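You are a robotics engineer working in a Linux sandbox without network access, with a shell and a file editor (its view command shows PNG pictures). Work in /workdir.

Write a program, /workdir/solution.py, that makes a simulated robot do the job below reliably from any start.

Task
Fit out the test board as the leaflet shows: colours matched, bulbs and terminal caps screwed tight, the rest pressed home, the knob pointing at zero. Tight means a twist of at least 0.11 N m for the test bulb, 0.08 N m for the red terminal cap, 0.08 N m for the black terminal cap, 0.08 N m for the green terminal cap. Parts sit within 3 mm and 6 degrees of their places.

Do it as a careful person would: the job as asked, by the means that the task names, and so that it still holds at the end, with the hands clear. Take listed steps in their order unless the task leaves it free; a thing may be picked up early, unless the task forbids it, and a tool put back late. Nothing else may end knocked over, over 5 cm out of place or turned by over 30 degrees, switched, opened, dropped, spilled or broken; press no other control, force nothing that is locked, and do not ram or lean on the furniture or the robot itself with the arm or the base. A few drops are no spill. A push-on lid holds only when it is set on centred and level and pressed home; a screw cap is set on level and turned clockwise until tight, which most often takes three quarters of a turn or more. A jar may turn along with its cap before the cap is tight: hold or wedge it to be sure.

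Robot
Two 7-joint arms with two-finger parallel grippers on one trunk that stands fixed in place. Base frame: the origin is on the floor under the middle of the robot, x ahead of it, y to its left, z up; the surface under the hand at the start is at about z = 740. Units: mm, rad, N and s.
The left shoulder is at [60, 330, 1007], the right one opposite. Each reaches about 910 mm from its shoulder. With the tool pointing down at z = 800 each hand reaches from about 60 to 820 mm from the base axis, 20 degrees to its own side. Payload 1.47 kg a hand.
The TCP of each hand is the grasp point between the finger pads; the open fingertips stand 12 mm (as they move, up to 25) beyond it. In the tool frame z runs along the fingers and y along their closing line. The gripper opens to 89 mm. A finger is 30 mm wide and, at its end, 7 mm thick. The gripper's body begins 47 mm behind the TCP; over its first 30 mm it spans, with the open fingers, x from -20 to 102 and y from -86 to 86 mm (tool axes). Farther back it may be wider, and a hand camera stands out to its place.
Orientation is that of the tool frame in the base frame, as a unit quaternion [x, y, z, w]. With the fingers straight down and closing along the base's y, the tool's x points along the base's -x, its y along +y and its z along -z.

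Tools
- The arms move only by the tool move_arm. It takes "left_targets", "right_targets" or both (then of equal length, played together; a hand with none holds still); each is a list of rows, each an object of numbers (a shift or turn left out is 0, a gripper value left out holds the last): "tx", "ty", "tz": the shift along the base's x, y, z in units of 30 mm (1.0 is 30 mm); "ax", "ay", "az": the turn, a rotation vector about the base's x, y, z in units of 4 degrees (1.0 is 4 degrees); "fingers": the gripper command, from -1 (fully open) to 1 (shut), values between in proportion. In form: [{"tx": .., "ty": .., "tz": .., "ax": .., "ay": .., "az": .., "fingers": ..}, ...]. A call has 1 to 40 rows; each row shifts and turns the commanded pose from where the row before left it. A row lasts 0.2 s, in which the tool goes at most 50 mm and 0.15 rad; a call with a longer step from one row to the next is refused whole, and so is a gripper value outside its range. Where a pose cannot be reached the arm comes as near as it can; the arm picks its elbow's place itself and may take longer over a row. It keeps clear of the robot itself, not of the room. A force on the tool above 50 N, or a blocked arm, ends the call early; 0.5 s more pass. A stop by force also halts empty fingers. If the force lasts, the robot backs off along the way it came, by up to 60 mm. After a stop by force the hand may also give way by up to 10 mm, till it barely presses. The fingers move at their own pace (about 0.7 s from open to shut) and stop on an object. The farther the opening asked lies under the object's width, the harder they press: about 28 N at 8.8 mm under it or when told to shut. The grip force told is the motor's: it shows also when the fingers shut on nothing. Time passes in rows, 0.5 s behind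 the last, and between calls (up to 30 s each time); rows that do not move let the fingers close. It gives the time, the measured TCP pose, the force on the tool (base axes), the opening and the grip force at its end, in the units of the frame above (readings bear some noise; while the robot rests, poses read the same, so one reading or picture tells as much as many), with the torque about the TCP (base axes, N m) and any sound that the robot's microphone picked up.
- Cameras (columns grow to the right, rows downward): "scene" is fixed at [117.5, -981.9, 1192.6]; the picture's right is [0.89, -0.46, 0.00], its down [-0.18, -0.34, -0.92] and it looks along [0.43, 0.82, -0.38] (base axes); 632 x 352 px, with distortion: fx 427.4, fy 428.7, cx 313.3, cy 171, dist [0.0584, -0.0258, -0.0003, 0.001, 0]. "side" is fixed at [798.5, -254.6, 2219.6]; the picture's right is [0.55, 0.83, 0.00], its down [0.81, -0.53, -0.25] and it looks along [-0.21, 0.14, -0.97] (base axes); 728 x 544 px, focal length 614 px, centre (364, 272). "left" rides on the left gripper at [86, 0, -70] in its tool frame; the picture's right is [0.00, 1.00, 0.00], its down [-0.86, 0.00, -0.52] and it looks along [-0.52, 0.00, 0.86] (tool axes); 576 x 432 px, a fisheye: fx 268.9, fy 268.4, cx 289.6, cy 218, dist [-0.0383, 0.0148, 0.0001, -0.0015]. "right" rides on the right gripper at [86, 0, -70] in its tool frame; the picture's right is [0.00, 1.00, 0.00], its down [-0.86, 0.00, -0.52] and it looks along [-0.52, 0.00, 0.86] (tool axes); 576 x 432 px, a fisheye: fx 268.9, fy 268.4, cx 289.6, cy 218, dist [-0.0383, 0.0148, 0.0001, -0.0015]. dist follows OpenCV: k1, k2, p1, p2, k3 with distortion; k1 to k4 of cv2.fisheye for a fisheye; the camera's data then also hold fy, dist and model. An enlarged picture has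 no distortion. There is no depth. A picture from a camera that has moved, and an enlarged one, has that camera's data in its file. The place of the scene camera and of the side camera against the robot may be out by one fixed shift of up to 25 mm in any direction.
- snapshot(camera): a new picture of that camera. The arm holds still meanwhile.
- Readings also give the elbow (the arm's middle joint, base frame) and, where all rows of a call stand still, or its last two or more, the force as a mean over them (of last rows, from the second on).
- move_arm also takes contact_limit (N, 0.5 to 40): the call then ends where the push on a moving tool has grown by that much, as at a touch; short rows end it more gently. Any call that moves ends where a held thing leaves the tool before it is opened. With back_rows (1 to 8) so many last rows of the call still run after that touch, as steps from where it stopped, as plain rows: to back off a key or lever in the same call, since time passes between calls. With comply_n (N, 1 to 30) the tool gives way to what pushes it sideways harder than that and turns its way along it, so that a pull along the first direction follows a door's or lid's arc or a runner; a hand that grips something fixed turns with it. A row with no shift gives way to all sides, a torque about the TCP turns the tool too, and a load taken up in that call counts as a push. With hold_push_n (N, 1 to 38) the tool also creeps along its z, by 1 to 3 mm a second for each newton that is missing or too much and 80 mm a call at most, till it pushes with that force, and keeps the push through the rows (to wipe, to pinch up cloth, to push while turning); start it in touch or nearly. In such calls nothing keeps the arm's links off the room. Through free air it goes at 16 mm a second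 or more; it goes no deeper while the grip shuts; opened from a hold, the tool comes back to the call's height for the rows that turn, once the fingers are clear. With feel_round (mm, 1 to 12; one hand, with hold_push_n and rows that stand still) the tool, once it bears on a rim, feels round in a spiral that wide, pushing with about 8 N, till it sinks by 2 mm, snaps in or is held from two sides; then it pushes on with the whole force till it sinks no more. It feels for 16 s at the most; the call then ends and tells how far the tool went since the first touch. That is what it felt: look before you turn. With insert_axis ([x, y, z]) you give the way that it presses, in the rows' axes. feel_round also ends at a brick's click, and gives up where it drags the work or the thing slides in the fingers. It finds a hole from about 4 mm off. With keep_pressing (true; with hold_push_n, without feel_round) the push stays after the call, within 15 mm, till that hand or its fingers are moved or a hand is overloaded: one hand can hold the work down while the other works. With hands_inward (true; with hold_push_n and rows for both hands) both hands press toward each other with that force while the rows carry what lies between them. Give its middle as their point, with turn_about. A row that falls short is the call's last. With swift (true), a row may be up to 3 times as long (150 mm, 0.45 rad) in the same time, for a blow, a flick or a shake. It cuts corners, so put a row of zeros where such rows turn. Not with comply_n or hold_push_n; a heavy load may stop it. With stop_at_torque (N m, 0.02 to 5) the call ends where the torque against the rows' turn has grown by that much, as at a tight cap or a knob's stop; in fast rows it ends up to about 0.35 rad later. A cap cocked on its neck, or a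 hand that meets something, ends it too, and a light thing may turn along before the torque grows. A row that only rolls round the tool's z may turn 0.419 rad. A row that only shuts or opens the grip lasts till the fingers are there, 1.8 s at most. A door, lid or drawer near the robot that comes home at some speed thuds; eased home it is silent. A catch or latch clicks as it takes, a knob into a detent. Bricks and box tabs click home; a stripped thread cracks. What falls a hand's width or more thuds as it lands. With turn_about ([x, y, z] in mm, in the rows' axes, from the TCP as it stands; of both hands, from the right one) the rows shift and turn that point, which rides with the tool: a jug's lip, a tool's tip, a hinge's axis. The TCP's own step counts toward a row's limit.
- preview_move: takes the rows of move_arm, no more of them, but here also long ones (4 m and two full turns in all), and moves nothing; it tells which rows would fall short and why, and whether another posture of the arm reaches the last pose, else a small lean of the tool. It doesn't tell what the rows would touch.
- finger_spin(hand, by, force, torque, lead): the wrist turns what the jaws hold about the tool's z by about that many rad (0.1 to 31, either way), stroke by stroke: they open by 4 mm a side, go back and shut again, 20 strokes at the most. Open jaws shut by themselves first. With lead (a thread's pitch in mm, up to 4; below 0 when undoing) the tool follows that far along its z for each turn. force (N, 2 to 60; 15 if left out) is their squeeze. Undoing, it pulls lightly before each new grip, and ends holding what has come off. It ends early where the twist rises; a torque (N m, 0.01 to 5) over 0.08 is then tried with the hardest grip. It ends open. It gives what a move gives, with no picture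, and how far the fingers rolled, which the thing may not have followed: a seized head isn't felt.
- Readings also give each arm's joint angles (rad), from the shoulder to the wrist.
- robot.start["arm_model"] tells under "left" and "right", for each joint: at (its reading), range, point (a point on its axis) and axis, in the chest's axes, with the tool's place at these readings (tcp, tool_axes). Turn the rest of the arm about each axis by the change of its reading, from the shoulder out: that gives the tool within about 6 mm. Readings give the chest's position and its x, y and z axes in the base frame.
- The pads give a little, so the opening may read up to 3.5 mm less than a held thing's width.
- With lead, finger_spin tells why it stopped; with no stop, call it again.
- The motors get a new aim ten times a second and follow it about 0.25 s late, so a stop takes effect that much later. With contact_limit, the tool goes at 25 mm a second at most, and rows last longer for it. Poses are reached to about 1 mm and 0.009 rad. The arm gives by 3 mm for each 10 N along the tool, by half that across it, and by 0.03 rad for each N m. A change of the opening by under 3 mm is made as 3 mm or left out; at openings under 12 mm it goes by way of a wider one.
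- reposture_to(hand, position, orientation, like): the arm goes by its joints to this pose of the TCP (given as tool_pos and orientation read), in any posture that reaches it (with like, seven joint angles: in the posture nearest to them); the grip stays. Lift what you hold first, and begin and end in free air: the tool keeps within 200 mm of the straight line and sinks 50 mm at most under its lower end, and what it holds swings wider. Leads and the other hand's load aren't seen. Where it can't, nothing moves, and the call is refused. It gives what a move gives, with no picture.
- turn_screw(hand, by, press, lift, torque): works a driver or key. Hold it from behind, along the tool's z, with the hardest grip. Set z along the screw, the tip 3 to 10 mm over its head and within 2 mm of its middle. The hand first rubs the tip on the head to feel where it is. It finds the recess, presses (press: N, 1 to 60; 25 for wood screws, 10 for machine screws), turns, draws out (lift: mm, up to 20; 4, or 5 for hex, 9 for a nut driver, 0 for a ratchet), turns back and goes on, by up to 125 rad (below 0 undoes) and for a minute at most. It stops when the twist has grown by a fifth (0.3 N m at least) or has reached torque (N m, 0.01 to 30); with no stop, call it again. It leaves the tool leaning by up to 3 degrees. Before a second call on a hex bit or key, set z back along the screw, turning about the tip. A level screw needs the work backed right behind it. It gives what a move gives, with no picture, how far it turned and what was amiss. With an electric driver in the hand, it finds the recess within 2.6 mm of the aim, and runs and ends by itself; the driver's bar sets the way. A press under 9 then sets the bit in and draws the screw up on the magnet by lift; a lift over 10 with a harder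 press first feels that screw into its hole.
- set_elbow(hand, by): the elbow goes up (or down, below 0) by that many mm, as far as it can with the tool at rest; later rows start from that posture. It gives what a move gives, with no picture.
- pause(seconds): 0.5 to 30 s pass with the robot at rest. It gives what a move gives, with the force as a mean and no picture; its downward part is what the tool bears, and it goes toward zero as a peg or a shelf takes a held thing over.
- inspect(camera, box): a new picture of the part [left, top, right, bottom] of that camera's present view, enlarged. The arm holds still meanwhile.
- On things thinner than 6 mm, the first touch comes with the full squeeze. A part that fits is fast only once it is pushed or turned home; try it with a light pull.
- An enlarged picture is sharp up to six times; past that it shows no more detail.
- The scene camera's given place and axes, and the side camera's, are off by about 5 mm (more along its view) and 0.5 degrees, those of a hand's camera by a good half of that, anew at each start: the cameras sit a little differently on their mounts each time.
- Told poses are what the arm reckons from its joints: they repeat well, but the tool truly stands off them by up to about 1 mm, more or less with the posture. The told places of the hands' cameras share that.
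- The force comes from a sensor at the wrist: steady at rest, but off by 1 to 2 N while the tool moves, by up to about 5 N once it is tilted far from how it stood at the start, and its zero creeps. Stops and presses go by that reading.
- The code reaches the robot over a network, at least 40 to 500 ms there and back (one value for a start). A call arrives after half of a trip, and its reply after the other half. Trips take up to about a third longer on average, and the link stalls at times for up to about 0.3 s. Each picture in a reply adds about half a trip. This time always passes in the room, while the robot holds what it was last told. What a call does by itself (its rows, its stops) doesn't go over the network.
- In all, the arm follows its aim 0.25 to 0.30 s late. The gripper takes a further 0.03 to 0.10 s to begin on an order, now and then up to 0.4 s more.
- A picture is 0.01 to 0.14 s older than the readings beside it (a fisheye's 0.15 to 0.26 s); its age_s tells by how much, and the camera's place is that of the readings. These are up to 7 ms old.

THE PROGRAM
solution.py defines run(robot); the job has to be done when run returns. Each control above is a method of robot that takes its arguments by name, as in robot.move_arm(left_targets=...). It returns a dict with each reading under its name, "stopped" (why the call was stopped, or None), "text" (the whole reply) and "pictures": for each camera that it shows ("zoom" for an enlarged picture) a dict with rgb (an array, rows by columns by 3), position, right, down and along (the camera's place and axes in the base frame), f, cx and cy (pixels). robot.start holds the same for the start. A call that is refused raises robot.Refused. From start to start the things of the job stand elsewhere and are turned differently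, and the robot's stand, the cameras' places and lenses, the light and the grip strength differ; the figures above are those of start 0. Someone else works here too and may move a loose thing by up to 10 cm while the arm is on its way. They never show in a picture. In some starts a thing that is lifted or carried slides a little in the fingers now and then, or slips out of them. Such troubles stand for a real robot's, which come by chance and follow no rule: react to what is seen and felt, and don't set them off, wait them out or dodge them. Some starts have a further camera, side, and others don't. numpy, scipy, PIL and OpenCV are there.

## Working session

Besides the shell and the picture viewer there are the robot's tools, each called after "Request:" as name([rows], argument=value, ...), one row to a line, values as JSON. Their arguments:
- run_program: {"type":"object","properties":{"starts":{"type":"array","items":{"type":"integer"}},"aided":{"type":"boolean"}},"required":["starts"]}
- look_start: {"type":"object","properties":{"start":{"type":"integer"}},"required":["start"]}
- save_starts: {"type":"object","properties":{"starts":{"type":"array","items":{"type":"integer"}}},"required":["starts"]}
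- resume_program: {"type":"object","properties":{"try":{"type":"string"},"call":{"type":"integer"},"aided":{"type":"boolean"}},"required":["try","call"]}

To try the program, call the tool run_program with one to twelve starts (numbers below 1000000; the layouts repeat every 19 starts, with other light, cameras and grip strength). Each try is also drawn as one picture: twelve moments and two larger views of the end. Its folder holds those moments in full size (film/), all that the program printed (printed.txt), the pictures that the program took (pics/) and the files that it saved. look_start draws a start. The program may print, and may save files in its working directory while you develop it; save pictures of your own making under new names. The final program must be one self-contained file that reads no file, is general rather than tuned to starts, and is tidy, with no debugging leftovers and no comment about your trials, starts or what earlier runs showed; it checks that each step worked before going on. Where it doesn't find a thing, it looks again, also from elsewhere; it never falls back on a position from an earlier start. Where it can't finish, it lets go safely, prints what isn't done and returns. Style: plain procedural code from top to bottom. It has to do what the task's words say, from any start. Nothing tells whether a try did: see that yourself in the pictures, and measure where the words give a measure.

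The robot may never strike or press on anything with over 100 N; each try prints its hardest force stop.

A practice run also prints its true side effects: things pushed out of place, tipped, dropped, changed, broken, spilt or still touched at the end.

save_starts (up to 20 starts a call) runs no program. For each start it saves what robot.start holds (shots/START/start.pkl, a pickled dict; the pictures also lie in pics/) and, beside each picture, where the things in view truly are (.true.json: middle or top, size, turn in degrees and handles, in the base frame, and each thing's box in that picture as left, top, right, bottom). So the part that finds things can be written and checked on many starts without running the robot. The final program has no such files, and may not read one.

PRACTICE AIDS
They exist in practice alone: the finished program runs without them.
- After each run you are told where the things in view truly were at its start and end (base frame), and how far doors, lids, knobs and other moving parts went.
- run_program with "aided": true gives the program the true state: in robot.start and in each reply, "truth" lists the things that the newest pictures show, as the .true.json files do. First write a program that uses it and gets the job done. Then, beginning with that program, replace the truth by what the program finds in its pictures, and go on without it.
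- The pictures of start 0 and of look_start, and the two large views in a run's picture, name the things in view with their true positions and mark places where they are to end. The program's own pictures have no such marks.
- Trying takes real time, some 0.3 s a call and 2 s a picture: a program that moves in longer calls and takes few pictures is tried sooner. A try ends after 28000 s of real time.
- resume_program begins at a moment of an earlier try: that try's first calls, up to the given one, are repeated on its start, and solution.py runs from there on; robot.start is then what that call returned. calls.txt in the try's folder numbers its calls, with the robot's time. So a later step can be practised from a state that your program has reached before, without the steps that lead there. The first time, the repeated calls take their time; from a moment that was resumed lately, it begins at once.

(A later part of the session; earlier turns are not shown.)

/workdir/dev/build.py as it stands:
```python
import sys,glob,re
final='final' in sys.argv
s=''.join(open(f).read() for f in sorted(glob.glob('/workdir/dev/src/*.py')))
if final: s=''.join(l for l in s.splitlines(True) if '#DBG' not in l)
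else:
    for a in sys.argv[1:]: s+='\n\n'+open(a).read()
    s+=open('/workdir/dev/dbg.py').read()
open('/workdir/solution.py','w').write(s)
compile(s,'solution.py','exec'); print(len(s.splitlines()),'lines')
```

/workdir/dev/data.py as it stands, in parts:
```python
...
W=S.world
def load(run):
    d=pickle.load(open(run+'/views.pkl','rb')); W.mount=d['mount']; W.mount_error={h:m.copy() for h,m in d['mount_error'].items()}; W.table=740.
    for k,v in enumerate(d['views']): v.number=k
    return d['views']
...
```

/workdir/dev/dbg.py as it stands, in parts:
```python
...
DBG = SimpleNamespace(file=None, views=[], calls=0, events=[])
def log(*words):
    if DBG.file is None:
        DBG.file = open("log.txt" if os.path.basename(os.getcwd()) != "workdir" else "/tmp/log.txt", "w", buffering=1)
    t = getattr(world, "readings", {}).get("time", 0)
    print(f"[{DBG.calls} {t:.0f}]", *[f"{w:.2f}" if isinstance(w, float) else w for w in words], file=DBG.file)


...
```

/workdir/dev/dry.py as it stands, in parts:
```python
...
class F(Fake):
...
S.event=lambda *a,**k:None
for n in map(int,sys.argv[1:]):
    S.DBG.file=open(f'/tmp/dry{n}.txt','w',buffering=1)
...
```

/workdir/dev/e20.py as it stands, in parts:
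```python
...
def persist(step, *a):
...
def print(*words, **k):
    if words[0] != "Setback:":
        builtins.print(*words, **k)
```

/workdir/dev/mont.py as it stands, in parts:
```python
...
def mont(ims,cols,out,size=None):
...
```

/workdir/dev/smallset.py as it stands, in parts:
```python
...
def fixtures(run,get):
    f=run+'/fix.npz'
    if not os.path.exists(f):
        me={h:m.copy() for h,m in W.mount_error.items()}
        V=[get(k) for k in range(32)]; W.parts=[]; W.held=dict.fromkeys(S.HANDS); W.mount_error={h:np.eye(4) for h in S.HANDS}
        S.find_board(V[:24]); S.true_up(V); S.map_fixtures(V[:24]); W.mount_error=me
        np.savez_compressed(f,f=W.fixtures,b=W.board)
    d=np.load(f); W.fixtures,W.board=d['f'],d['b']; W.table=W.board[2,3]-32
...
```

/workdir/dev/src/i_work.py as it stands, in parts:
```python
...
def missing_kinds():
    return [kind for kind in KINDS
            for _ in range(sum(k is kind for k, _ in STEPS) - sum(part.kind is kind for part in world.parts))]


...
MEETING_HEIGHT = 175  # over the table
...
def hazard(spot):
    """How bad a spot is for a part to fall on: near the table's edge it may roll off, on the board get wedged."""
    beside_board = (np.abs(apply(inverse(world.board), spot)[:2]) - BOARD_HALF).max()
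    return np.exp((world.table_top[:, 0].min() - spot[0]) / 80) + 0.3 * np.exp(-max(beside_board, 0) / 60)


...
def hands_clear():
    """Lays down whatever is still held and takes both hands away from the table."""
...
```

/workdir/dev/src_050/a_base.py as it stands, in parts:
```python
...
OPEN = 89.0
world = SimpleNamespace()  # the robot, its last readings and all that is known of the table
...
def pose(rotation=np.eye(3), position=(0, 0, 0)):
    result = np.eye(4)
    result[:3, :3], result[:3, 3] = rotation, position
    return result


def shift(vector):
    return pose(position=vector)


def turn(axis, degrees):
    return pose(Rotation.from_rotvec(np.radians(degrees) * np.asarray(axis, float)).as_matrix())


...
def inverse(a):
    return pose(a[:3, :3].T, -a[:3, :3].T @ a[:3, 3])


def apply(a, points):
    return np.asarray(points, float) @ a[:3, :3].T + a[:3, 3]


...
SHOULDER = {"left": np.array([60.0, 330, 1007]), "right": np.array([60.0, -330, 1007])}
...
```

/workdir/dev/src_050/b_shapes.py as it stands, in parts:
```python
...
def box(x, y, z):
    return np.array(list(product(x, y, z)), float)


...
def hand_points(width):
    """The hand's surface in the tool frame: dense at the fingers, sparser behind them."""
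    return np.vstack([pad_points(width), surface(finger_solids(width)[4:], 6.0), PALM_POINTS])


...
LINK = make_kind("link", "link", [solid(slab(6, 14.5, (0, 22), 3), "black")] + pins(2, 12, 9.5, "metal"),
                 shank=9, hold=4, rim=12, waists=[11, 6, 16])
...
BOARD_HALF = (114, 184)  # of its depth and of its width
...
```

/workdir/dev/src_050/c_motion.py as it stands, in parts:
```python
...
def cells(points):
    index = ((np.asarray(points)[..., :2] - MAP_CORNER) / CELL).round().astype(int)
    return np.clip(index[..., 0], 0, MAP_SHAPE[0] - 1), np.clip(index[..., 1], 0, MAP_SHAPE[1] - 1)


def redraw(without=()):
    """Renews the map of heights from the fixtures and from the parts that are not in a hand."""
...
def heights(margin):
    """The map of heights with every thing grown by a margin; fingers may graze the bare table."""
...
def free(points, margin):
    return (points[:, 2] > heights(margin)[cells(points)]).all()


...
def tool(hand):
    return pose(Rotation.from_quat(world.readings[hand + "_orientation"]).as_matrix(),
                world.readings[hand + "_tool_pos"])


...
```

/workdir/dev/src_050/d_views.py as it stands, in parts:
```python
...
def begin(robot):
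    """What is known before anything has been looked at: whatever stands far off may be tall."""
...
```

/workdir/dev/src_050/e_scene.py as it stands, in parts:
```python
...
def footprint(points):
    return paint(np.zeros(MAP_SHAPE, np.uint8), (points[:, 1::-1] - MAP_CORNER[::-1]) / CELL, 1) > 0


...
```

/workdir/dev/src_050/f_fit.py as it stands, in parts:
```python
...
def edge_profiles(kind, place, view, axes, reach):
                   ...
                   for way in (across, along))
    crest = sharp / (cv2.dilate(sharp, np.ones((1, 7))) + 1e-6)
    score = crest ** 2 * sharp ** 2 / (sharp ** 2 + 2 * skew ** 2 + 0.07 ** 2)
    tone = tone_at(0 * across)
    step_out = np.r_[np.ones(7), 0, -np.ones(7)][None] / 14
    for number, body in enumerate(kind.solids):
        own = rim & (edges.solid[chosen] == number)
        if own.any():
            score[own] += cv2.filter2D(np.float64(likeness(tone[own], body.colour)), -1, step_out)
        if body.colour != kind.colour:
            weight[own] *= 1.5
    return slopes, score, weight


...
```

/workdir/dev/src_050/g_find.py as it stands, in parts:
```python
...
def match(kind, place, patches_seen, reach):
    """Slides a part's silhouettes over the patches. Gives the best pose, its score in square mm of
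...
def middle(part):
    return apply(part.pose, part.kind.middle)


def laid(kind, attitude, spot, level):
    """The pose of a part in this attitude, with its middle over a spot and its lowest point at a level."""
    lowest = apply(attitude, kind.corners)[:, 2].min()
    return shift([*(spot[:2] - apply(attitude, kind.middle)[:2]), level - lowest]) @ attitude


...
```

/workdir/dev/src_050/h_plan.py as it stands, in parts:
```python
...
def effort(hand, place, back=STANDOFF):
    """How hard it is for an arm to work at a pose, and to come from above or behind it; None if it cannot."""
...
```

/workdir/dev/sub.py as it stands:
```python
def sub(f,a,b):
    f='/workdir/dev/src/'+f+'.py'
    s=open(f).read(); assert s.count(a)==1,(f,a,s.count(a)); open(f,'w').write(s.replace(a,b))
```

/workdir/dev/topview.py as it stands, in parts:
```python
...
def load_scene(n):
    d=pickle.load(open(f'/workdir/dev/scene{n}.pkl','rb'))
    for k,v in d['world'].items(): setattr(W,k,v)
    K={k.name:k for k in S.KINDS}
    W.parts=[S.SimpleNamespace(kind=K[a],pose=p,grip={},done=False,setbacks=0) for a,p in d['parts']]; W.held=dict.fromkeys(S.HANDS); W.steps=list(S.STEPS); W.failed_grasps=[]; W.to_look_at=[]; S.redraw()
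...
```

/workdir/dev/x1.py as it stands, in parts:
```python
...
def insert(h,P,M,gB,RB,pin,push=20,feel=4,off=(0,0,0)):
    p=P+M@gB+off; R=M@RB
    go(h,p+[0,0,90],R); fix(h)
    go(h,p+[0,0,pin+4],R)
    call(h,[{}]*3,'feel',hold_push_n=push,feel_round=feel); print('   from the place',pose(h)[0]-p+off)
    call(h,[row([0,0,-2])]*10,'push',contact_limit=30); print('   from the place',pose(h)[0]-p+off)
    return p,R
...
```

```bash
cd /workdir && python3 - <<'EOF'
import sys; sys.path.insert(0,'/workdir/dev')
from topview import *
for n in range(19):
    load_scene(n)
    b=W.board; t=W.table_top
    print(n,'board',b[:2,3].round(),round(np.degrees(np.arctan2(b[1,0],b[0,0])),1),'table',t.min(0)[:2],t.max(0)[:2],'rel',(b[:2,3]-t.min(0)[:2]).round(),'racks',[np.r_[r.mean(0)[:2]].round().tolist() for r in W.racks], 'standing',sum(p.pose[2,2]>0.7 and not p.kind.small for p in W.parts))
EOF
```

```text
0 board [525. -54.] 0.0 table [ 296. -656.] [994. 544.] rel [229. 602.] racks [[514.0, 281.0], [606.0, -385.0]] standing 0
1 board [ 625. -104.] 0.1 table [ 394. -704.] [1068.  496.] rel [231. 600.] racks [[615.0, 231.0], [706.0, -435.0]] standing 0
2 board [ 475. -105.] -0.0 table [ 246. -704.] [946. 494.] rel [229. 599.] racks [[466.0, 231.0], [557.0, -435.0]] standing 0
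3 board [ 525. -105.] 0.0 table [ 296. -704.] [994. 494.] rel [229. 599.] racks [[515.0, 231.0], [606.0, -435.0]] standing 1
4 board [575.  95.] -0.0 table [ 344. -506.] [1044.  694.] rel [231. 601.] racks [[565.0, 430.0], [637.0, -272.0]] standing 0
5 board [525.  -5.] 0.0 table [ 296. -606.] [996. 594.] rel [229. 601.] racks [[515.0, 331.0], [606.0, -335.0]] standing 0
6 board [475. -56.] -0.1 table [ 246. -656.] [944. 544.] rel [229. 600.] racks [[466.0, 279.0], [555.0, -385.0]] standing 1
7 board [575.  95.] 0.0 table [ 344. -508.] [1042.  694.] rel [231. 603.] racks [[565.0, 431.0], [656.0, -237.0]] standing 1
8 board [575.  45.] -0.0 table [ 344. -554.] [1044.  644.] rel [231. 599.] racks [[564.0, 380.0], [655.0, -286.0]] standing 0
9 board [ 625. -105.] 0.0 table [ 396. -704.] [1074.  494.] rel [229. 599.] racks [[669.0, 231.0], [706.0, -434.0], [549.0, 230.0]] standing 1
10 board [425. -55.] 0.1 table [ 196. -656.] [896. 546.] rel [229. 601.] racks [[415.0, 280.0], [507.0, -385.0]] standing 1
11 board [575.  -5.] 0.1 table [ 344. -604.] [1042.  594.] rel [231. 599.] racks [[564.0, 330.0], [655.0, -334.0]] standing 0
12 board [575.  45.] 0.1 table [ 344. -556.] [1046.  644.] rel [231. 601.] racks [[564.0, 381.0], [656.0, -285.0]] standing 0
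13 board [ 575. -105.] -0.0 table [ 346. -704.] [1044.  496.] rel [229. 599.] racks [[565.0, 231.0], [655.0, -435.0]] standing 1
14 board [525. -55.] 0.1 table [ 296. -654.] [994. 544.] rel [229. 599.] racks [[517.0, 283.0], [700.0, -333.0]] standing 1
15 board [575.  -5.] 0.0 table [ 344. -604.] [1044.  594.] rel [231. 599.] racks [[564.0, 330.0], [656.0, -334.0]] standing 0
16 board [474.  -5.] -0.1 table [ 244. -606.] [944. 594.] rel [230. 601.] racks [[464.0, 330.0], [555.0, -334.0]] standing 0
17 board [525.  -5.] -0.0 table [ 296. -604.] [994. 594.] rel [229. 599.] racks [[514.0, 330.0], [605.0, -335.0]] standing 0
18 board [625.  45.] 0.1 table [ 396. -556.] [1076.  644.] rel [229. 601.] racks [[589.0, 381.0], [707.0, -286.0]] standing 2
```

```bash
cd /workdir && python3 - <<'EOF'
import sys; sys.path.insert(0,'/workdir/dev')
from topview import *
im=np.full((2*460,900,3),255,np.uint8)
col={'fuse':(0,0,255),'bulb':(0,160,255),'capacitor':(0,160,0),'link':(0,0,0),'knob':(255,0,255),'lens':(255,128,0),'cap':(255,0,0)}
def px(p,k): return (int(450-p[1]*0.62),int(k*460+ (440-(p[0]-(150 if k else 0))*0.58)))
reach=[]
for n in range(19):
    load_scene(n); o=W.board[:3,3]-[230,0,0]
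    for p in W.parts:
        m=S.middle(p); cv2.circle(im,px(m-o,0),3,col[p.kind.family],-1); cv2.circle(im,px(m,1),3,col[p.kind.family],-1)
    reach.append(sorted(round(min(np.linalg.norm(S.middle(p)[:2]-S.SHOULDER[h][:2]) for h in S.HANDS)) for p in W.parts))
    for r in W.racks+[W.clutter[0] if not isinstance(W.clutter[0],tuple) else W.clutter[0][1], W.clutter[-1] if not isinstance(W.clutter[-1],tuple) else W.clutter[-1][1]]:
        cv2.polylines(im,[cv2.convexHull(np.int32([px(q-o,0) for q in r]))],True,(180,180,180),1)
print([(r[0],r[-1]) for r in reach])
cv2.imwrite('pics/a.png',im[:,:,::-1])
EOF
```

```text
[(310, 753), (407, 808), (230, 691), (271, 703), (349, 791), (284, 693), (230, 667), (323, 724), (327, 783), (382, 819), (181, 617), (317, 750), (325, 812), (320, 747), (286, 665), (312, 829), (231, 690), (280, 731), (392, 817)]
```

View /workdir/pics/a.png

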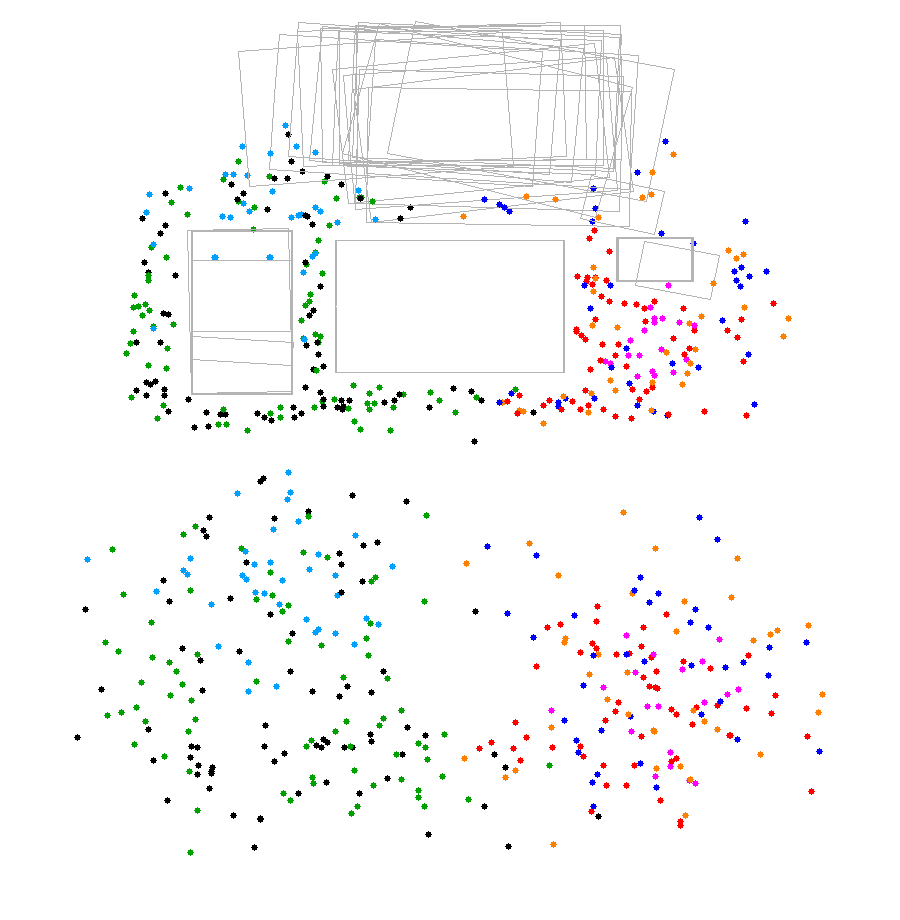

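```bash
cd /workdir && grep -E "maybe" runs/055_start11/log.txt | awk -F'[][ ]' '$2>=855' | grep -E "\[49[0-9]\.[0-9]* +[0-9]\." | cut -c1-150 | head -12; echo; python3 - <<'EOF'
import glob,re,numpy as np
# all on-board candidates with fit between .4 and .52 and good share
vec=lambda s:np.array([float(x) for x in s.split()])
for f in sorted(glob.glob('/workdir/runs/0[45]*/log.txt')):
    seen=[]
    for l in open(f):
        m=re.match(r'\[(\d+) \d+\]\s+maybe (T?)\s+(.*?) \[([^\]]*)\] axis \[([^\]]*)\] score (\S+) (\S+) (\S+) fit (\S+) pl (\S+)',l)
        if m:
            p=vec(m[4]); sc,sh,iv,fit,pl=map(float,m.groups()[5:])
            if p[2]>774 and .4<fit<.52 and sh>.7 and iv>.7 and not any(np.linalg.norm(p-q)<25 for q in seen):
                seen.append(p); print(f[14:-8],m[1],m[2],m[3],p.round(),sc,sh,iv,fit,pl)
EOF
```

```text
[860 1664]     maybe  link [497.3    3.52 790.35] axis [0.94 0.34 0.  ] score 467.48 0.49 1.00 fit 0.47 pl 1.00 merit 0.46
[860 1664]     maybe  link [495.61   8.47 790.48] axis [ 0.87 -0.49 -0.  ] score 396.36 0.42 1.00 fit 0.26 pl 1.00 merit 0.23
[860 1664]     maybe T link [498.74   1.21 788.67] axis [ 0.15  0.79 -0.6 ] score 491.08 0.69 1.00 fit 0.26 pl 0.90 merit 0.23
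[860 1664]     maybe T link [497.7    7.98 791.92] axis [ 0.24 -0.4  -0.89] score 479.27 0.60 1.00 fit 0.23 pl 1.00 merit 0.23
[860 1664]     maybe T link [499.03   2.47 791.9 ] axis [ 0.27  0.56 -0.78] score 494.68 0.61 1.00 fit 0.32 pl 0.96 merit 0.30
[866 1679]     maybe T link [499.2    6.62 790.6 ] axis [ 0.33 -0.49 -0.8 ] score 603.11 0.58 1.00 fit 0.25 pl 1.00 merit 0.24
[894 1731]     maybe T link [495.41   1.78 794.9 ] axis [ 0.15  0.46 -0.87] score 565.99 0.73 1.00 fit 0.22 pl 1.00 merit 0.22
[1007 1902]     maybe  link [493.97   2.91 777.41] axis [ 0.97  0.22 -0.  ] score 414.33 0.50 0.98 fit 0.28 pl 1.00 merit 0.26
[1007 1902]     maybe T link [496.57   1.81 780.57] axis [ 0.67  0.6  -0.43] score 438.40 0.59 0.98 fit 0.11 pl 0.69 merit 0.07
[1007 1902]     maybe T link [498.07   3.69 796.4 ] axis [ 0.44 -0.38 -0.81] score 489.74 0.64 1.00 fit 0.30 pl 1.00 merit 0.30
[1057 1972]     maybe  link [493.12   4.   777.61] axis [ 0.96  0.29 -0.  ] score 430.25 0.52 0.96 fit 0.28 pl 0.88 merit 0.24
[1057 1972]     maybe  link [491.37   9.96 777.56] axis [ 0.87 -0.5   0.  ] score 366.78 0.45 0.94 fit 0.20 pl 0.77 merit 0.13

043_start315 807 T link [552.  15. 785.] 421.09 0.73 1.0 0.48 1.0
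043_start318 70 T bulb [680. 312. 776.] 1844.0 0.91 1.0 0.46 1.0
044_start315 71  black terminal cap [550.  23. 794.] 302.79 0.73 1.0 0.48 0.8
045_start315 76  black terminal cap [550.  22. 794.] 306.94 0.74 1.0 0.48 0.8
046_start315 79  link [555.   0. 778.] 687.21 0.88 0.95 0.51 1.0
046_start315 93 T link [527.   1. 784.] 772.75 0.88 1.0 0.44 1.0
046_start315 116  link [501.   1. 791.] 797.91 0.88 1.0 0.51 1.0
048_start326 69 T bulb [743. 312. 776.] 1792.58 0.83 0.96 0.47 1.0
055_start0 862  link [504. -15. 791.] 581.13 0.79 0.77 0.51 1.0
055_start0 1177  link [485.   7. 791.] 642.05 0.72 0.97 0.49 1.0
055_start1 353  bulb [627. 283. 782.] 1819.96 0.74 1.0 0.46 1.0
055_start1 786  link [602. -97. 778.] 579.77 0.72 0.98 0.41 1.0
055_start11 175 T fuse [638.  15. 790.] 1149.51 0.8 0.86 0.46 1.0
055_start12 237 T bulb [585. -37. 795.] 2470.98 0.86 0.96 0.46 1.0
055_start12 674  link [502.  49. 790.] 728.64 0.75 1.0 0.41 1.0
055_start13 815 T link [ 540. -103.  779.] 687.91 0.88 0.93 0.46 1.0
055_start18 160  fuse [602.  36. 798.] 1359.66 0.85 0.9 0.41 1.0
055_start18 847  link [610.  57. 778.] 610.76 0.78 0.96 0.47 1.0
055_start4 71 T bulb [751. 424. 777.] 1819.36 0.85 0.93 0.48 1.0
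055_start4 949 T link [521. 131. 805.] 519.17 0.75 1.0 0.44 1.0
055_start4 949 T link [553. 227. 779.] 539.64 0.87 0.73 0.47 0.97
055_start5 162  fuse [490.   7. 797.] 1260.64 0.82 0.84 0.41 1.0
055_start5 852 T link [443.  58. 786.] 709.82 0.87 1.0 0.43 1.0
055_start7 732 T link [547. 155. 780.] 633.24 0.89 0.83 0.46 0.96
055_start8 906  link [531.  54. 777.] 702.24 0.84 1.0 0.51 1.0
055_start8 1004  link [508.  56. 790.] 790.24 0.89 1.0 0.48 1.0
055_start8 1126  link [474.  55. 777.] 609.54 0.73 1.0 0.41 1.0
055_start9 947 T link [600. -88. 779.] 658.71 0.83 0.96 0.44 1.0
055_start9 968  link [565. -93. 791.] 715.22 0.78 1.0 0.41 1.0
```

```bash
cd /workdir && python3 - <<'EOF'
import sys; sys.path.insert(0,'/workdir/dev')
from sub import sub
sub('i_work','''MEETING_HEIGHT = 175  # over the table
''','''MEETING_SPOTS = box(range(350, 640, 40), range(-400, 401, 50), (110, 145, 180))  # heights over the table
''')
sub('i_work','''def hazard(spot):
    """How bad a spot is for a part to fall on: near the table's edge it may roll off, on the board get wedged."""
    beside_board = (np.abs(apply(inverse(world.board), spot)[:2]) - BOARD_HALF).max()
    return np.exp((world.table_top[:, 0].min() - spot[0]) / 80) + 0.3 * np.exp(-max(beside_board, 0) / 60)
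''','''def hazard(kind, spot):
    """How bad it is if a part falls from a spot: it may break or roll off the table, a small one wedge on the board."""
    beside_board = max(0, *np.abs(apply(inverse(world.board), spot)[:2]) - BOARD_HALF)
    wedging = (0.3 if kind.small or kind is LINK else 0.03) * np.exp(-beside_board / 60)
    rolling_off = np.exp((world.table_top[:, 0].min() - spot[0]) / 80)
    return (0.05 + wedging + rolling_off) * (spot[2] - world.table) / 150
''')
sub('i_work','''    use, here = world.held[giver].use, tool(giver)[:3, 3]
''','''    kind, use, here = world.held[giver].kind, world.held[giver].use, tool(giver)[:3, 3]
''')
sub('i_work','''        return hazard(spot) + np.linalg.norm(spot - here) / 400 * (0.05 + hazard((spot + here) / 2))

    def easy(hand, place):
        work = effort(hand, place, 80)
        return work is not None and work < 7 and free(apply(place, hand_points(round(OPEN))), 40)

    spots = np.array(list(product(range(350, 640, 40), range(-400, 401, 50), [world.table + MEETING_HEIGHT])))
    for spot in sorted(spots, key=cost):
        if all(easy(hand, shift(spot) @ place) for hand, place in places.items()):
            log("  meeting", spot, float(hazard(spot)),''','''        return hazard(kind, spot) + hazard(kind, (spot + here) / 2) * np.linalg.norm(spot - here) / 400

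    def easy(hand, place):
        return free(apply(place, hand_points(round(OPEN))), 40) and (effort(hand, place, 80) or np.inf) < 7

    for spot in sorted(MEETING_SPOTS + world.table * Z, key=cost):
        if all(easy(hand, shift(spot) @ place) for hand, place in places.items()):
            log("  meeting", spot, float(hazard(kind, spot)),''')
EOF
python3 dev/build.py && OMP_NUM_THREADS=1 python3 dev/dry.py 0 18 && grep -hE "PASS|meeting" /tmp/dry0.txt /tmp/dry18.txt | paste - - | sed 's/np.float64//g' | tr -s ' '
```

```text
2476 lines
0 calls 339 time 848 cpu 24 []
Setback: the link had to be dragged free
18 calls 382 time 972 cpu 55 []
[6 15] PASS fuse left side	[6 15] meeting [ 590. -300. 885.06] 0.08 [(1.6), (1.1)]
[46 95] PASS fuse left side	[46 95] meeting [ 590. -300. 885.06] 0.08 [(1.6), (1.1)]
[71 142] PASS bulb left side	[71 142] meeting [630. 300. 850.06] 0.05 [(0.9), (1.8)]
[113 224] PASS bulb right side	[113 224] meeting [550. 350. 850.06] 0.07 [(2.0), (1.0)]
[142 282] PASS black capacitor right side	[142 282] meeting [550. 350. 850.06] 0.07 [(1.8), (1.1)]
[170 334] PASS yellow capacitor left side	[170 334] meeting [630. 250. 850.06] 0.05 [(1.0), (1.4)]
[196 381] PASS blue capacitor right side	[196 381] meeting [ 630. -250. 850.06] 0.07 [(1.0), (1.4)]
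[235 458] PASS red capacitor right side	[235 458] meeting [590. 300. 850.06] 0.06 [(1.8), (1.1)]
[264 512] PASS link left side	[264 512] meeting [590. 300. 850.06] 0.07 [(0.9), (1.4)]
[289 558] PASS link right side	[289 558] meeting [ 550. -350. 850.06] 0.10 [(0.8), (1.4)]
[317 611] PASS link left side	[317 611] meeting [550. 350. 850.06] 0.07 [(0.8), (1.4)]
[343 659] PASS link left side	[343 659] meeting [550. 350. 850.06] 0.07 [(0.8), (1.4)]
[467 37] PASS fuse left side	[467 37] meeting [630. 0. 885.01] 0.13 [(1.3), (1.4)]
[504 110] PASS fuse left side	[504 110] meeting [630. -50. 885.01] 0.13 [(1.3), (1.4)]
[576 241] PASS black capacitor right side	[576 241] meeting [ 630. -150. 850.01] 0.09 [(1.2), (1.2)]
[600 285] PASS yellow capacitor right side	[600 285] meeting [ 630. -150. 850.01] 0.09 [(1.2), (1.2)]
[626 338] PASS blue capacitor right side	[626 338] meeting [630. 50. 885.01] 0.13 [(1.3), (1.3)]
[666 417] PASS red capacitor right side	[666 417] meeting [ 630. -250. 850.01] 0.08 [(1.0), (1.4)]
[707 497] PASS link right side	[707 497] meeting [ 630. -250. 850.01] 0.11 [(1.0), (1.5)]
[745 573] PASS link right side	[745 573] meeting [ 630. -250. 850.01] 0.11 [(1.0), (1.5)]
[787 655] PASS link right side	[787 655] meeting [550. 350. 885.01] 0.23 [(1.6), (1.1)]
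[839 758] PASS link right side	[839 758] meeting [ 630. -250. 850.01] 0.11 [(1.0), (1.5)]
```

```bash
cd /workdir && python3 - <<'EOF'
import sys; sys.path.insert(0,'/workdir/dev')
from sub import sub
sub('i_work','''        return hazard(kind, spot) + hazard(kind, (spot + here) / 2) * np.linalg.norm(spot - here) / 400
''','''        on_the_way = [hazard(kind, point) for point in np.linspace(here, spot, 6)]
        return np.mean(on_the_way) + on_the_way[-1] / 2 + np.linalg.norm(spot - here) / 6000
''')
EOF
python3 dev/build.py && OMP_NUM_THREADS=1 python3 dev/dry.py 0 18 && grep -hE "PASS|meeting|PICK" /tmp/dry0.txt /tmp/dry18.txt | grep -B1 -A1 PASS | grep -v "^--" | paste - - - | sed 's/np.float64//g; s/cost.*PASS[^[]*//' | tr -s ' '; python3 - <<'EOF'
import pickle
d=pickle.load(open('/workdir/dev/scene3.pkl','rb')); print({k:(type(v).__name__, getattr(v,'shape',None)) for k,v in d['world'].items()}); print(type(d['world']['clutter'][0]), len(d['world']['clutter']))
EOF
```

```text
2477 lines
0 calls 339 time 848 cpu 23 []
Setback: the link had to be dragged free
18 calls 384 time 976 cpu 55 []
[0 0] PICK fuse left side [ 352.98 -230.21 752.13] [6 15] meeting [ 590. -300. 885.06] 0.08 [(1.6), (1.1)]
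[40 78] PICK fuse left side [ 350. -214. 751.89] [46 95] meeting [ 590. -300. 885.06] 0.08 [(1.6), (1.1)]
[66 131] PICK bulb left side [681. 313.13 760.19] [71 142] meeting [630. 300. 850.06] 0.05 [(0.9), (1.8)]
[106 206] PICK bulb right side [350. 122. 759.97] [113 224] meeting [550. 350. 850.06] 0.07 [(2.0), (1.0)]
[135 263] PICK black capacitor right side [351.37 219.49 752.63] [142 282] meeting [550. 350. 850.06] 0.07 [(1.8), (1.1)]
[163 319] PICK yellow capacitor left side [748.87 235.89 753.88] [170 334] meeting [630. 250. 850.06] 0.05 [(1.0), (1.4)]
[190 368] PICK blue capacitor right side [311.65 41.71 755.11] [196 381] meeting [ 630. -250. 850.06] 0.07 [(1.0), (1.4)]
[229 440] PICK red capacitor right side [350. 136. 756.04] [235 458] meeting [590. 300. 850.06] 0.06 [(1.8), (1.1)]
[257 497] PICK link left side [583.09 431.61 746.31] [264 512] meeting [550. 350. 850.06] 0.07 [(0.8), (1.4)]
[284 547] PICK link right side [377.88 -89.82 746.24] [289 558] meeting [550. 350. 850.06] 0.07 [(1.7), (1.1)]
[311 597] PICK link left side [511.16 399.35 746.47] [317 610] meeting [550. 350. 850.06] 0.07 [(0.8), (1.4)]
[339 649] PICK link left side [382.28 405.78 746.29] [343 659] meeting [590. 300. 850.06] 0.07 [(0.9), (1.4)]
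[461 23] PICK fuse left side [462. -18. 751.84] [467 37] meeting [ 630. -250. 885.01] 0.10 [(1.7), (1.2)]
[499 98] PICK fuse left side [462. -46. 751.84] [504 111] meeting [ 630. -250. 885.01] 0.10 [(1.7), (1.2)]
[570 229] PICK black capacitor right side [462. 10. 752.51] [576 244] meeting [ 630. -200. 850.01] 0.08 [(1.1), (1.2)]
[595 277] PICK yellow capacitor right side [477.18 77.42 753.84] [600 288] meeting [ 630. -200. 850.01] 0.08 [(1.1), (1.1)]
[620 324] PICK blue capacitor right side [458.23 167.15 755.02] [626 341] meeting [ 630. -150. 850.01] 0.09 [(1.2), (1.2)]
[661 404] PICK red capacitor right side [ 462. -172. 755.99] [667 422] meeting [ 630. -250. 850.01] 0.08 [(1.0), (1.4)]
[701 483] PICK link right side [462. 136. 746.01] [708 501] meeting [ 630. -250. 850.01] 0.11 [(1.0), (1.5)]
[740 560] PICK link right side [462. 136. 746.01] [746 578] meeting [ 630. -250. 850.01] 0.11 [(1.0), (1.5)]
[782 643] PICK link right side [462. 136. 746.01] [788 660] meeting [ 630. -250. 850.01] 0.11 [(1.0), (1.5)]
[835 745] PICK link right side [462. 136. 746.01] [841 763] meeting [ 630. -250. 850.01] 0.11 [(1.0), (1.5)]
{'board': ('ndarray', (4, 4)), 'table': ('float64', ()), 'fixtures': ('ndarray', (620, 900)), 'racks': ('list', None), 'clutter': ('list', None), 'table_top': ('ndarray', (4, 3)), 'cast': ('dict', None), 'mount': ('dict', None), 'mount_error': ('dict', None)}
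<class 'tuple'> 35
```

```bash
cd /workdir && python3 - <<'EOF'
s=open('dev/dry.py').read()
i=s.index('for n in map(int,sys.argv[1:]):')
s=s[:i]+'''def dry(n,name,prepare=lambda:None):
    S.DBG.file=open(f'/tmp/dry{name}.txt','w',buffering=1); S.DBG.calls=0; S.DBG.views=[]
    robot=F(n); S.begin(robot); load_scene(n); info=prepare(); t=time.process_time(); truth_parts=list(W.parts); notes=[]
    S.print=lambda *a:notes.append(str(a[-1]))
    def stock(v):
        for p in truth_parts:
            if not any(p is q for q in W.parts) and p.pose is not None: W.parts.append(p)
        S.redraw()
    S.take_stock=stock
    for p in W.parts: p.fit=1.0
    bad=[]; S.persist(S.make_safe)
    while W.steps:
        if not S.persist(S.advance,W.steps[0][0]): bad.append(W.steps[0][0].name)
        W.steps.pop(0)
    S.hands_clear()
    print(name,info or '','calls',robot.n,'time',round(robot.r['time']),'cpu',round(time.process_time()-t),'BAD '+str(bad) if bad else '',{k:notes.count(k) for k in notes} or '',flush=True)
if __name__=='__main__':
    for n in map(int,sys.argv[1:]): dry(n,n)
'''
open('dev/dry.py','w').write(s)
EOF
cat > dev/synth.py <<'EOF'
"""dry runs on made-up layouts: other stands, parts scattered anew"""
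import sys; sys.path.insert(0,'/workdir/dev')
from dry import *
POOL={}
for n in range(19):
    load_scene(n)
    for p in W.parts:
        if S.middle(p)[2]<W.table+24 and (p.kind.small or abs(p.pose[2,2])<0.4): POOL.setdefault(p.kind.family,[]).append(S.middle(p)[:2]-W.board[:2,3])
def prepare(seed):
    r=np.random.default_rng(seed)
    d=np.r_[np.round(([r.choice([425,475,525,575,625]),r.choice([-105,-55,-5,45,95])]-W.board[:2,3])/2)*2,0]
    W.board=S.shift(d)@W.board; W.racks=[a+d for a in W.racks]; W.clutter=[(c,b+d) for c,b in W.clutter]; W.table_top=W.table_top+d
    W.fixtures=cv2.warpAffine(W.fixtures,np.float32([[1,0,d[1]/2],[0,1,d[0]/2]]),W.fixtures.shape[::-1],flags=cv2.INTER_NEAREST,borderMode=cv2.BORDER_REPLICATE)
    old,W.parts=W.parts,[]
    for p in old:
        p.pose=S.shift(d)@p.pose
        if p.kind is S.BULB and p.pose[2,2]>0.7: W.parts.append(p)
    for kind in S.missing_kinds():
        S.redraw()
        while True:
            pool=POOL[kind.family]; spot=W.board[:2,3]+pool[r.integers(len(pool))]+r.normal(0,18,2)
            att=S.turn(S.Z,r.uniform(0,360))@S.turn(S.Y,r.choice(kind.rests))@S.turn(S.Z,r.uniform(0,360) if kind.round else 0)
            P=S.laid(kind,att,spot,W.table); pts=S.apply(P,kind.points)
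            reach=min(np.linalg.norm(spot-S.SHOULDER[h][:2]) for h in S.HANDS)
            if (S.heights(MARGIN)[S.cells(pts)]<W.table+1).all() and pts[:,0].min()>W.table_top[:,0].min()+3 and reach<835: break
        W.parts.append(S.SimpleNamespace(kind=kind,pose=P,grip={},done=False,setbacks=0))
    S.redraw(); return W.board[:2,3].round().tolist()
MARGIN=2
if __name__=='__main__':
    for seed in map(int,sys.argv[1:]): dry(seed%19,f's{seed}',lambda:prepare(seed))
EOF
python3 - <<'EOF'
import sys; sys.path.insert(0,'/workdir/dev')
from topview import *
# how near to fixtures and to each other do the real parts lie?
gf,gp=[],[]
for n in range(19):
    load_scene(n); D=S.CELL*cv2.distanceTransform(np.uint8(W.fixtures<W.table+1),cv2.DIST_L2,5)
    P=[S.apply(p.pose,p.kind.points[::5]) for p in W.parts]
    for i,p in enumerate(P):
        if S.middle(W.parts[i])[2]<W.table+24:
            gf.append(D[S.cells(p)].min()); gp.append(min(S.cdist(p[:,:2],q[:,:2]).min() for j,q in enumerate(P) if j!=i))
print(np.percentile(gf,[0,1,3,5,10,20,30,50]).round(),np.percentile(gp,[0,1,3,5,10,20,30,50]).round())
EOF
OMP_NUM_THREADS=1 timeout 500 python3 dev/synth.py 0 1 2
```

```text
[ 0.  0.  0.  2.  6. 16. 25. 38.] [ 0.  0. 18. 23. 28. 35. 40. 54.]Traceback (most recent call last):
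  File "/workdir/dev/synth.py", line 30, in <module>
    for seed in map(int,sys.argv[1:]): dry(seed%19,f's{seed}',lambda:prepare(seed))
                                       ~~~^^^^^^^^^^^^^^^^^^^^^^^^^^^^^^^^^^^^^^^^^
  File "/workdir/dev/dry.py", line 39, in dry
    if not S.persist(S.advance,W.steps[0][0]): bad.append(W.steps[0][0].name)
           ~~~~~~~~~^^^^^^^^^^^^^^^^^^^^^^^^^
  File "/workdir/solution.py", line 2382, in persist
    if step(*arguments):
       ~~~~^^^^^^^^^^^^
  File "/workdir/solution.py", line 2361, in advance
    fetch(kind)
    ~~~~~^^^^^^
  File "/workdir/solution.py", line 2336, in fetch
    pick_up(grasp)
    ~~~~~~~^^^^^^^
  File "/workdir/solution.py", line 1942, in pick_up
    log("PICK", part.kind.name, hand, grasp.use, middle(part), "cost", float(grasp.cost), "z", (planned @ grasp.tool)[:3, 2], "w", float(grasp.width), float(grasp.gap))  #DBG
    ~~~^^^^^^^^^^^^^^^^^^^^^^^^^^^^^^^^^^^^^^^^^^^^^^^^^^^^^^^^^^^^^^^^^^^^^^^^^^^^^^^^^^^^^^^^^^^^^^^^^^^^^^^^^^^^^^^^^^^^^^^^^^^^^^^^^^^^^^^^^^^^^^^^^^^^^^^^^^^^^^^^^
  File "/workdir/solution.py", line 2435, in log
    print(f"[{DBG.calls} {t:.0f}]", *[f"{w:.2f}" if isinstance(w, float) else w for w in words], file=DBG.file)
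    ~~~~~^^^^^^^^^^^^^^^^^^^^^^^^^^^^^^^^^^^^^^^^^^^^^^^^^^^^^^^^^^^^^^^^^^^^^^^^^^^^^^^^^^^^^^^^^^^^^^^^^^^^^^
TypeError: dry.<locals>.<lambda>() got an unexpected keyword argument 'file'
```

```bash
cd /workdir && python3 - <<'EOF'
s=open('dev/dry.py').read()
s=s.replace("S.print=lambda *a:notes.append(str(a[-1]))","S.print=lambda *a,**k:print(*a,**k) if k else notes.append(str(a[-1])[4:])")
open('dev/dry.py','w').write(s)
s=open('dev/synth.py').read()
s=s.replace("and reach<835: break","and reach<835 and (r.random()<.05 or all(S.cdist(pts[::9,:2],S.apply(q.pose,q.kind.points[::9])[:,:2]).min()>18 for q in W.parts)): break")
open('dev/synth.py','w').write(s)
EOF
export OMP_NUM_THREADS=1; (timeout 560 python3 dev/synth.py $(seq 0 2 18) > /tmp/s1.txt 2>&1 &  timeout 560 python3 dev/synth.py $(seq 1 2 19) > /tmp/s2.txt 2>&1; wait); cat /tmp/s1.txt /tmp/s2.txt | cut -c1-260 | tail -30
```

```text
s0 [625.0, 46.0] calls 392 time 1005 cpu 27  
s2 [625.0, -55.0] calls 675 time 1692 cpu 146 BAD ['bulb'] {'bulb had to be left to find its own rest': 15, 'link had to be dragged free': 2}
s4 [575.0, 95.0] calls 435 time 1135 cpu 29  
s6 [525.0, -6.0] calls 364 time 938 cpu 23  
s8 [575.0, -55.0] calls 485 time 1228 cpu 101 BAD ['link'] {'link cannot be reached': 15}
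s10 [575.0, 95.0] calls 372 time 957 cpu 26  
s12 [575.0, -55.0] calls 442 time 1144 cpu 33  
s14 [425.0, 95.0] calls 429 time 1127 cpu 28  {'left hand did not get there': 2}
s16 [524.0, -5.0] calls 347 time 875 cpu 21  
s1 [525.0, -4.0] calls 393 time 1005 cpu 30  
s3 [625.0, -105.0] calls 401 time 1013 cpu 25  {'link had to be dragged free': 1}
s5 [575.0, 95.0] calls 505 time 1287 cpu 88 BAD ['link'] {'link cannot be reached': 15}
s7 [625.0, 45.0] calls 423 time 1101 cpu 30  
s9 [525.0, 95.0] calls 334 time 838 cpu 14  
s11 [425.0, -105.0] calls 377 time 963 cpu 46  
```

```bash
cd /workdir && for s in 2 13 18; do echo == $s; grep -E "PICK|PUT|DRAG|SETBACK" /tmp/drys$s.txt | cut -d' ' -f3- | cut -c1-140 | tr -s ' ' | uniq -c | awk '/SETBACK/&&!f{f=1} {a[NR]=$0} f&&!s{s=NR} END{for(i=(s>3?s-3:1);i<s+7&&i<=NR;i++)print a[i]}'; done
python3 - <<'EOF'
import sys; sys.path.insert(0,'/workdir/dev')
from synth import *
def picture(seed):
    S.begin(F(seed%19)); load_scene(seed%19); prepare(seed)
    h=np.uint8(np.clip(255-np.sqrt(np.clip(W.heights[0]-W.table,0,300))*18,0,255))*S.footprint(W.table_top)
    im=cv2.cvtColor(h,cv2.COLOR_GRAY2RGB)
    for p in W.parts:
        if p.kind is S.LINK:
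            c=S.cells(S.middle(p)); cv2.circle(im,(int(c[1]),int(c[0])),16,(255,0,0),1)
    return im[120:500,120:780][::-1,::-1]
mont([picture(s) for s in (5,8,13,18)],2,'/workdir/pics/a.png')
EOF
```

```text
== 2
      1 PICK bulb right side [462. 38. 758.91] cost 10.24 z [-0. -0.19 -0.98] w 26.00 44.00
      1 PICK bulb left carry [805.7 284.04 758.93] cost 127.19 z [ 0.2 0.05 -0.98] w 45.11 63.11
      1 PUT bulb left [432.49 59.43 751.02] z [-0. 0. -1.]
      1 SETBACK the bulb had to be left to find its own rest 
      1 PICK bulb left carry [462. 38. 758.78] cost 121.33 z [-0. -0. -1.] w 26.40 44.40
      1 PUT bulb left [432.49 59.43 751.02] z [-0. -0. -1.]
      1 SETBACK the bulb had to be left to find its own rest 
      1 PICK bulb left carry [462. 38. 758.78] cost 121.33 z [-0. -0. -1.] w 26.40 44.40
      1 PUT bulb left [432.49 59.43 751.02] z [-0. -0. -1.]
      1 SETBACK the bulb had to be left to find its own rest 
== 13
      1 PICK fuse left carry [ 532.37 -151.89 751.68] cost 120.88 z [ 0.09 -0.06 -0.99] w 54.00 72.00
      1 PUT fuse left [466.29 -50.01 753.08] z [ 0. -0. -1.]
      1 SETBACK the fuse had to be left to find its own rest 
      1 PICK fuse right carry [ 617.68 -343.51 751.68] cost 120.93 z [-0.09 -0.05 -0.99] w 54.00 72.00
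      1 PUT fuse right [ 498.59 -146.27 753.08] z [-0. 0. -1.]
      1 SETBACK the fuse had to be left to find its own rest 
      1 PICK fuse right carry [ 504. -144. 751.84] cost 119.33 z [ 0. 0. -1.] w 54.00 72.00
      1 PUT fuse right [ 498.59 -146.27 753.08] z [-0. 0. -1.]
      1 SETBACK the fuse had to be left to find its own rest 
== 18
      1 PICK bulb left axial [710.34 235.41 782.35] cost 0.18 z [ 0. 0. -1.] w 45.20 63.20
      1 PICK bulb left carry [710.45 323.53 783.89] cost 120.10 z [-0. -0.02 -1. ] w 45.40 63.40
      1 PUT bulb left [487.75 -40.29 750.06] z [ 0.65 -0.57 -0.5 ]
      1 SETBACK the bulb had to be left to find its own rest 
      1 PICK bulb left carry [462. -18. 765.22] cost 119.33 z [ 0. 0. -1.] w 45.27 63.27
      1 PUT bulb left [490.33 -27.54 754.53] z [ 0.2 -0.17 -0.97]
      1 SETBACK the bulb had to be left to find its own rest 
      1 PICK bulb left carry [462. -4. 760.36] cost 120.08 z [ 0.04 -0.03 -1. ] w 45.27 63.27
      1 PUT bulb left [490.54 -12.71 751.94] z [ 0. -0. -1.]
      1 SETBACK the bulb had to be left to find its own rest 
```

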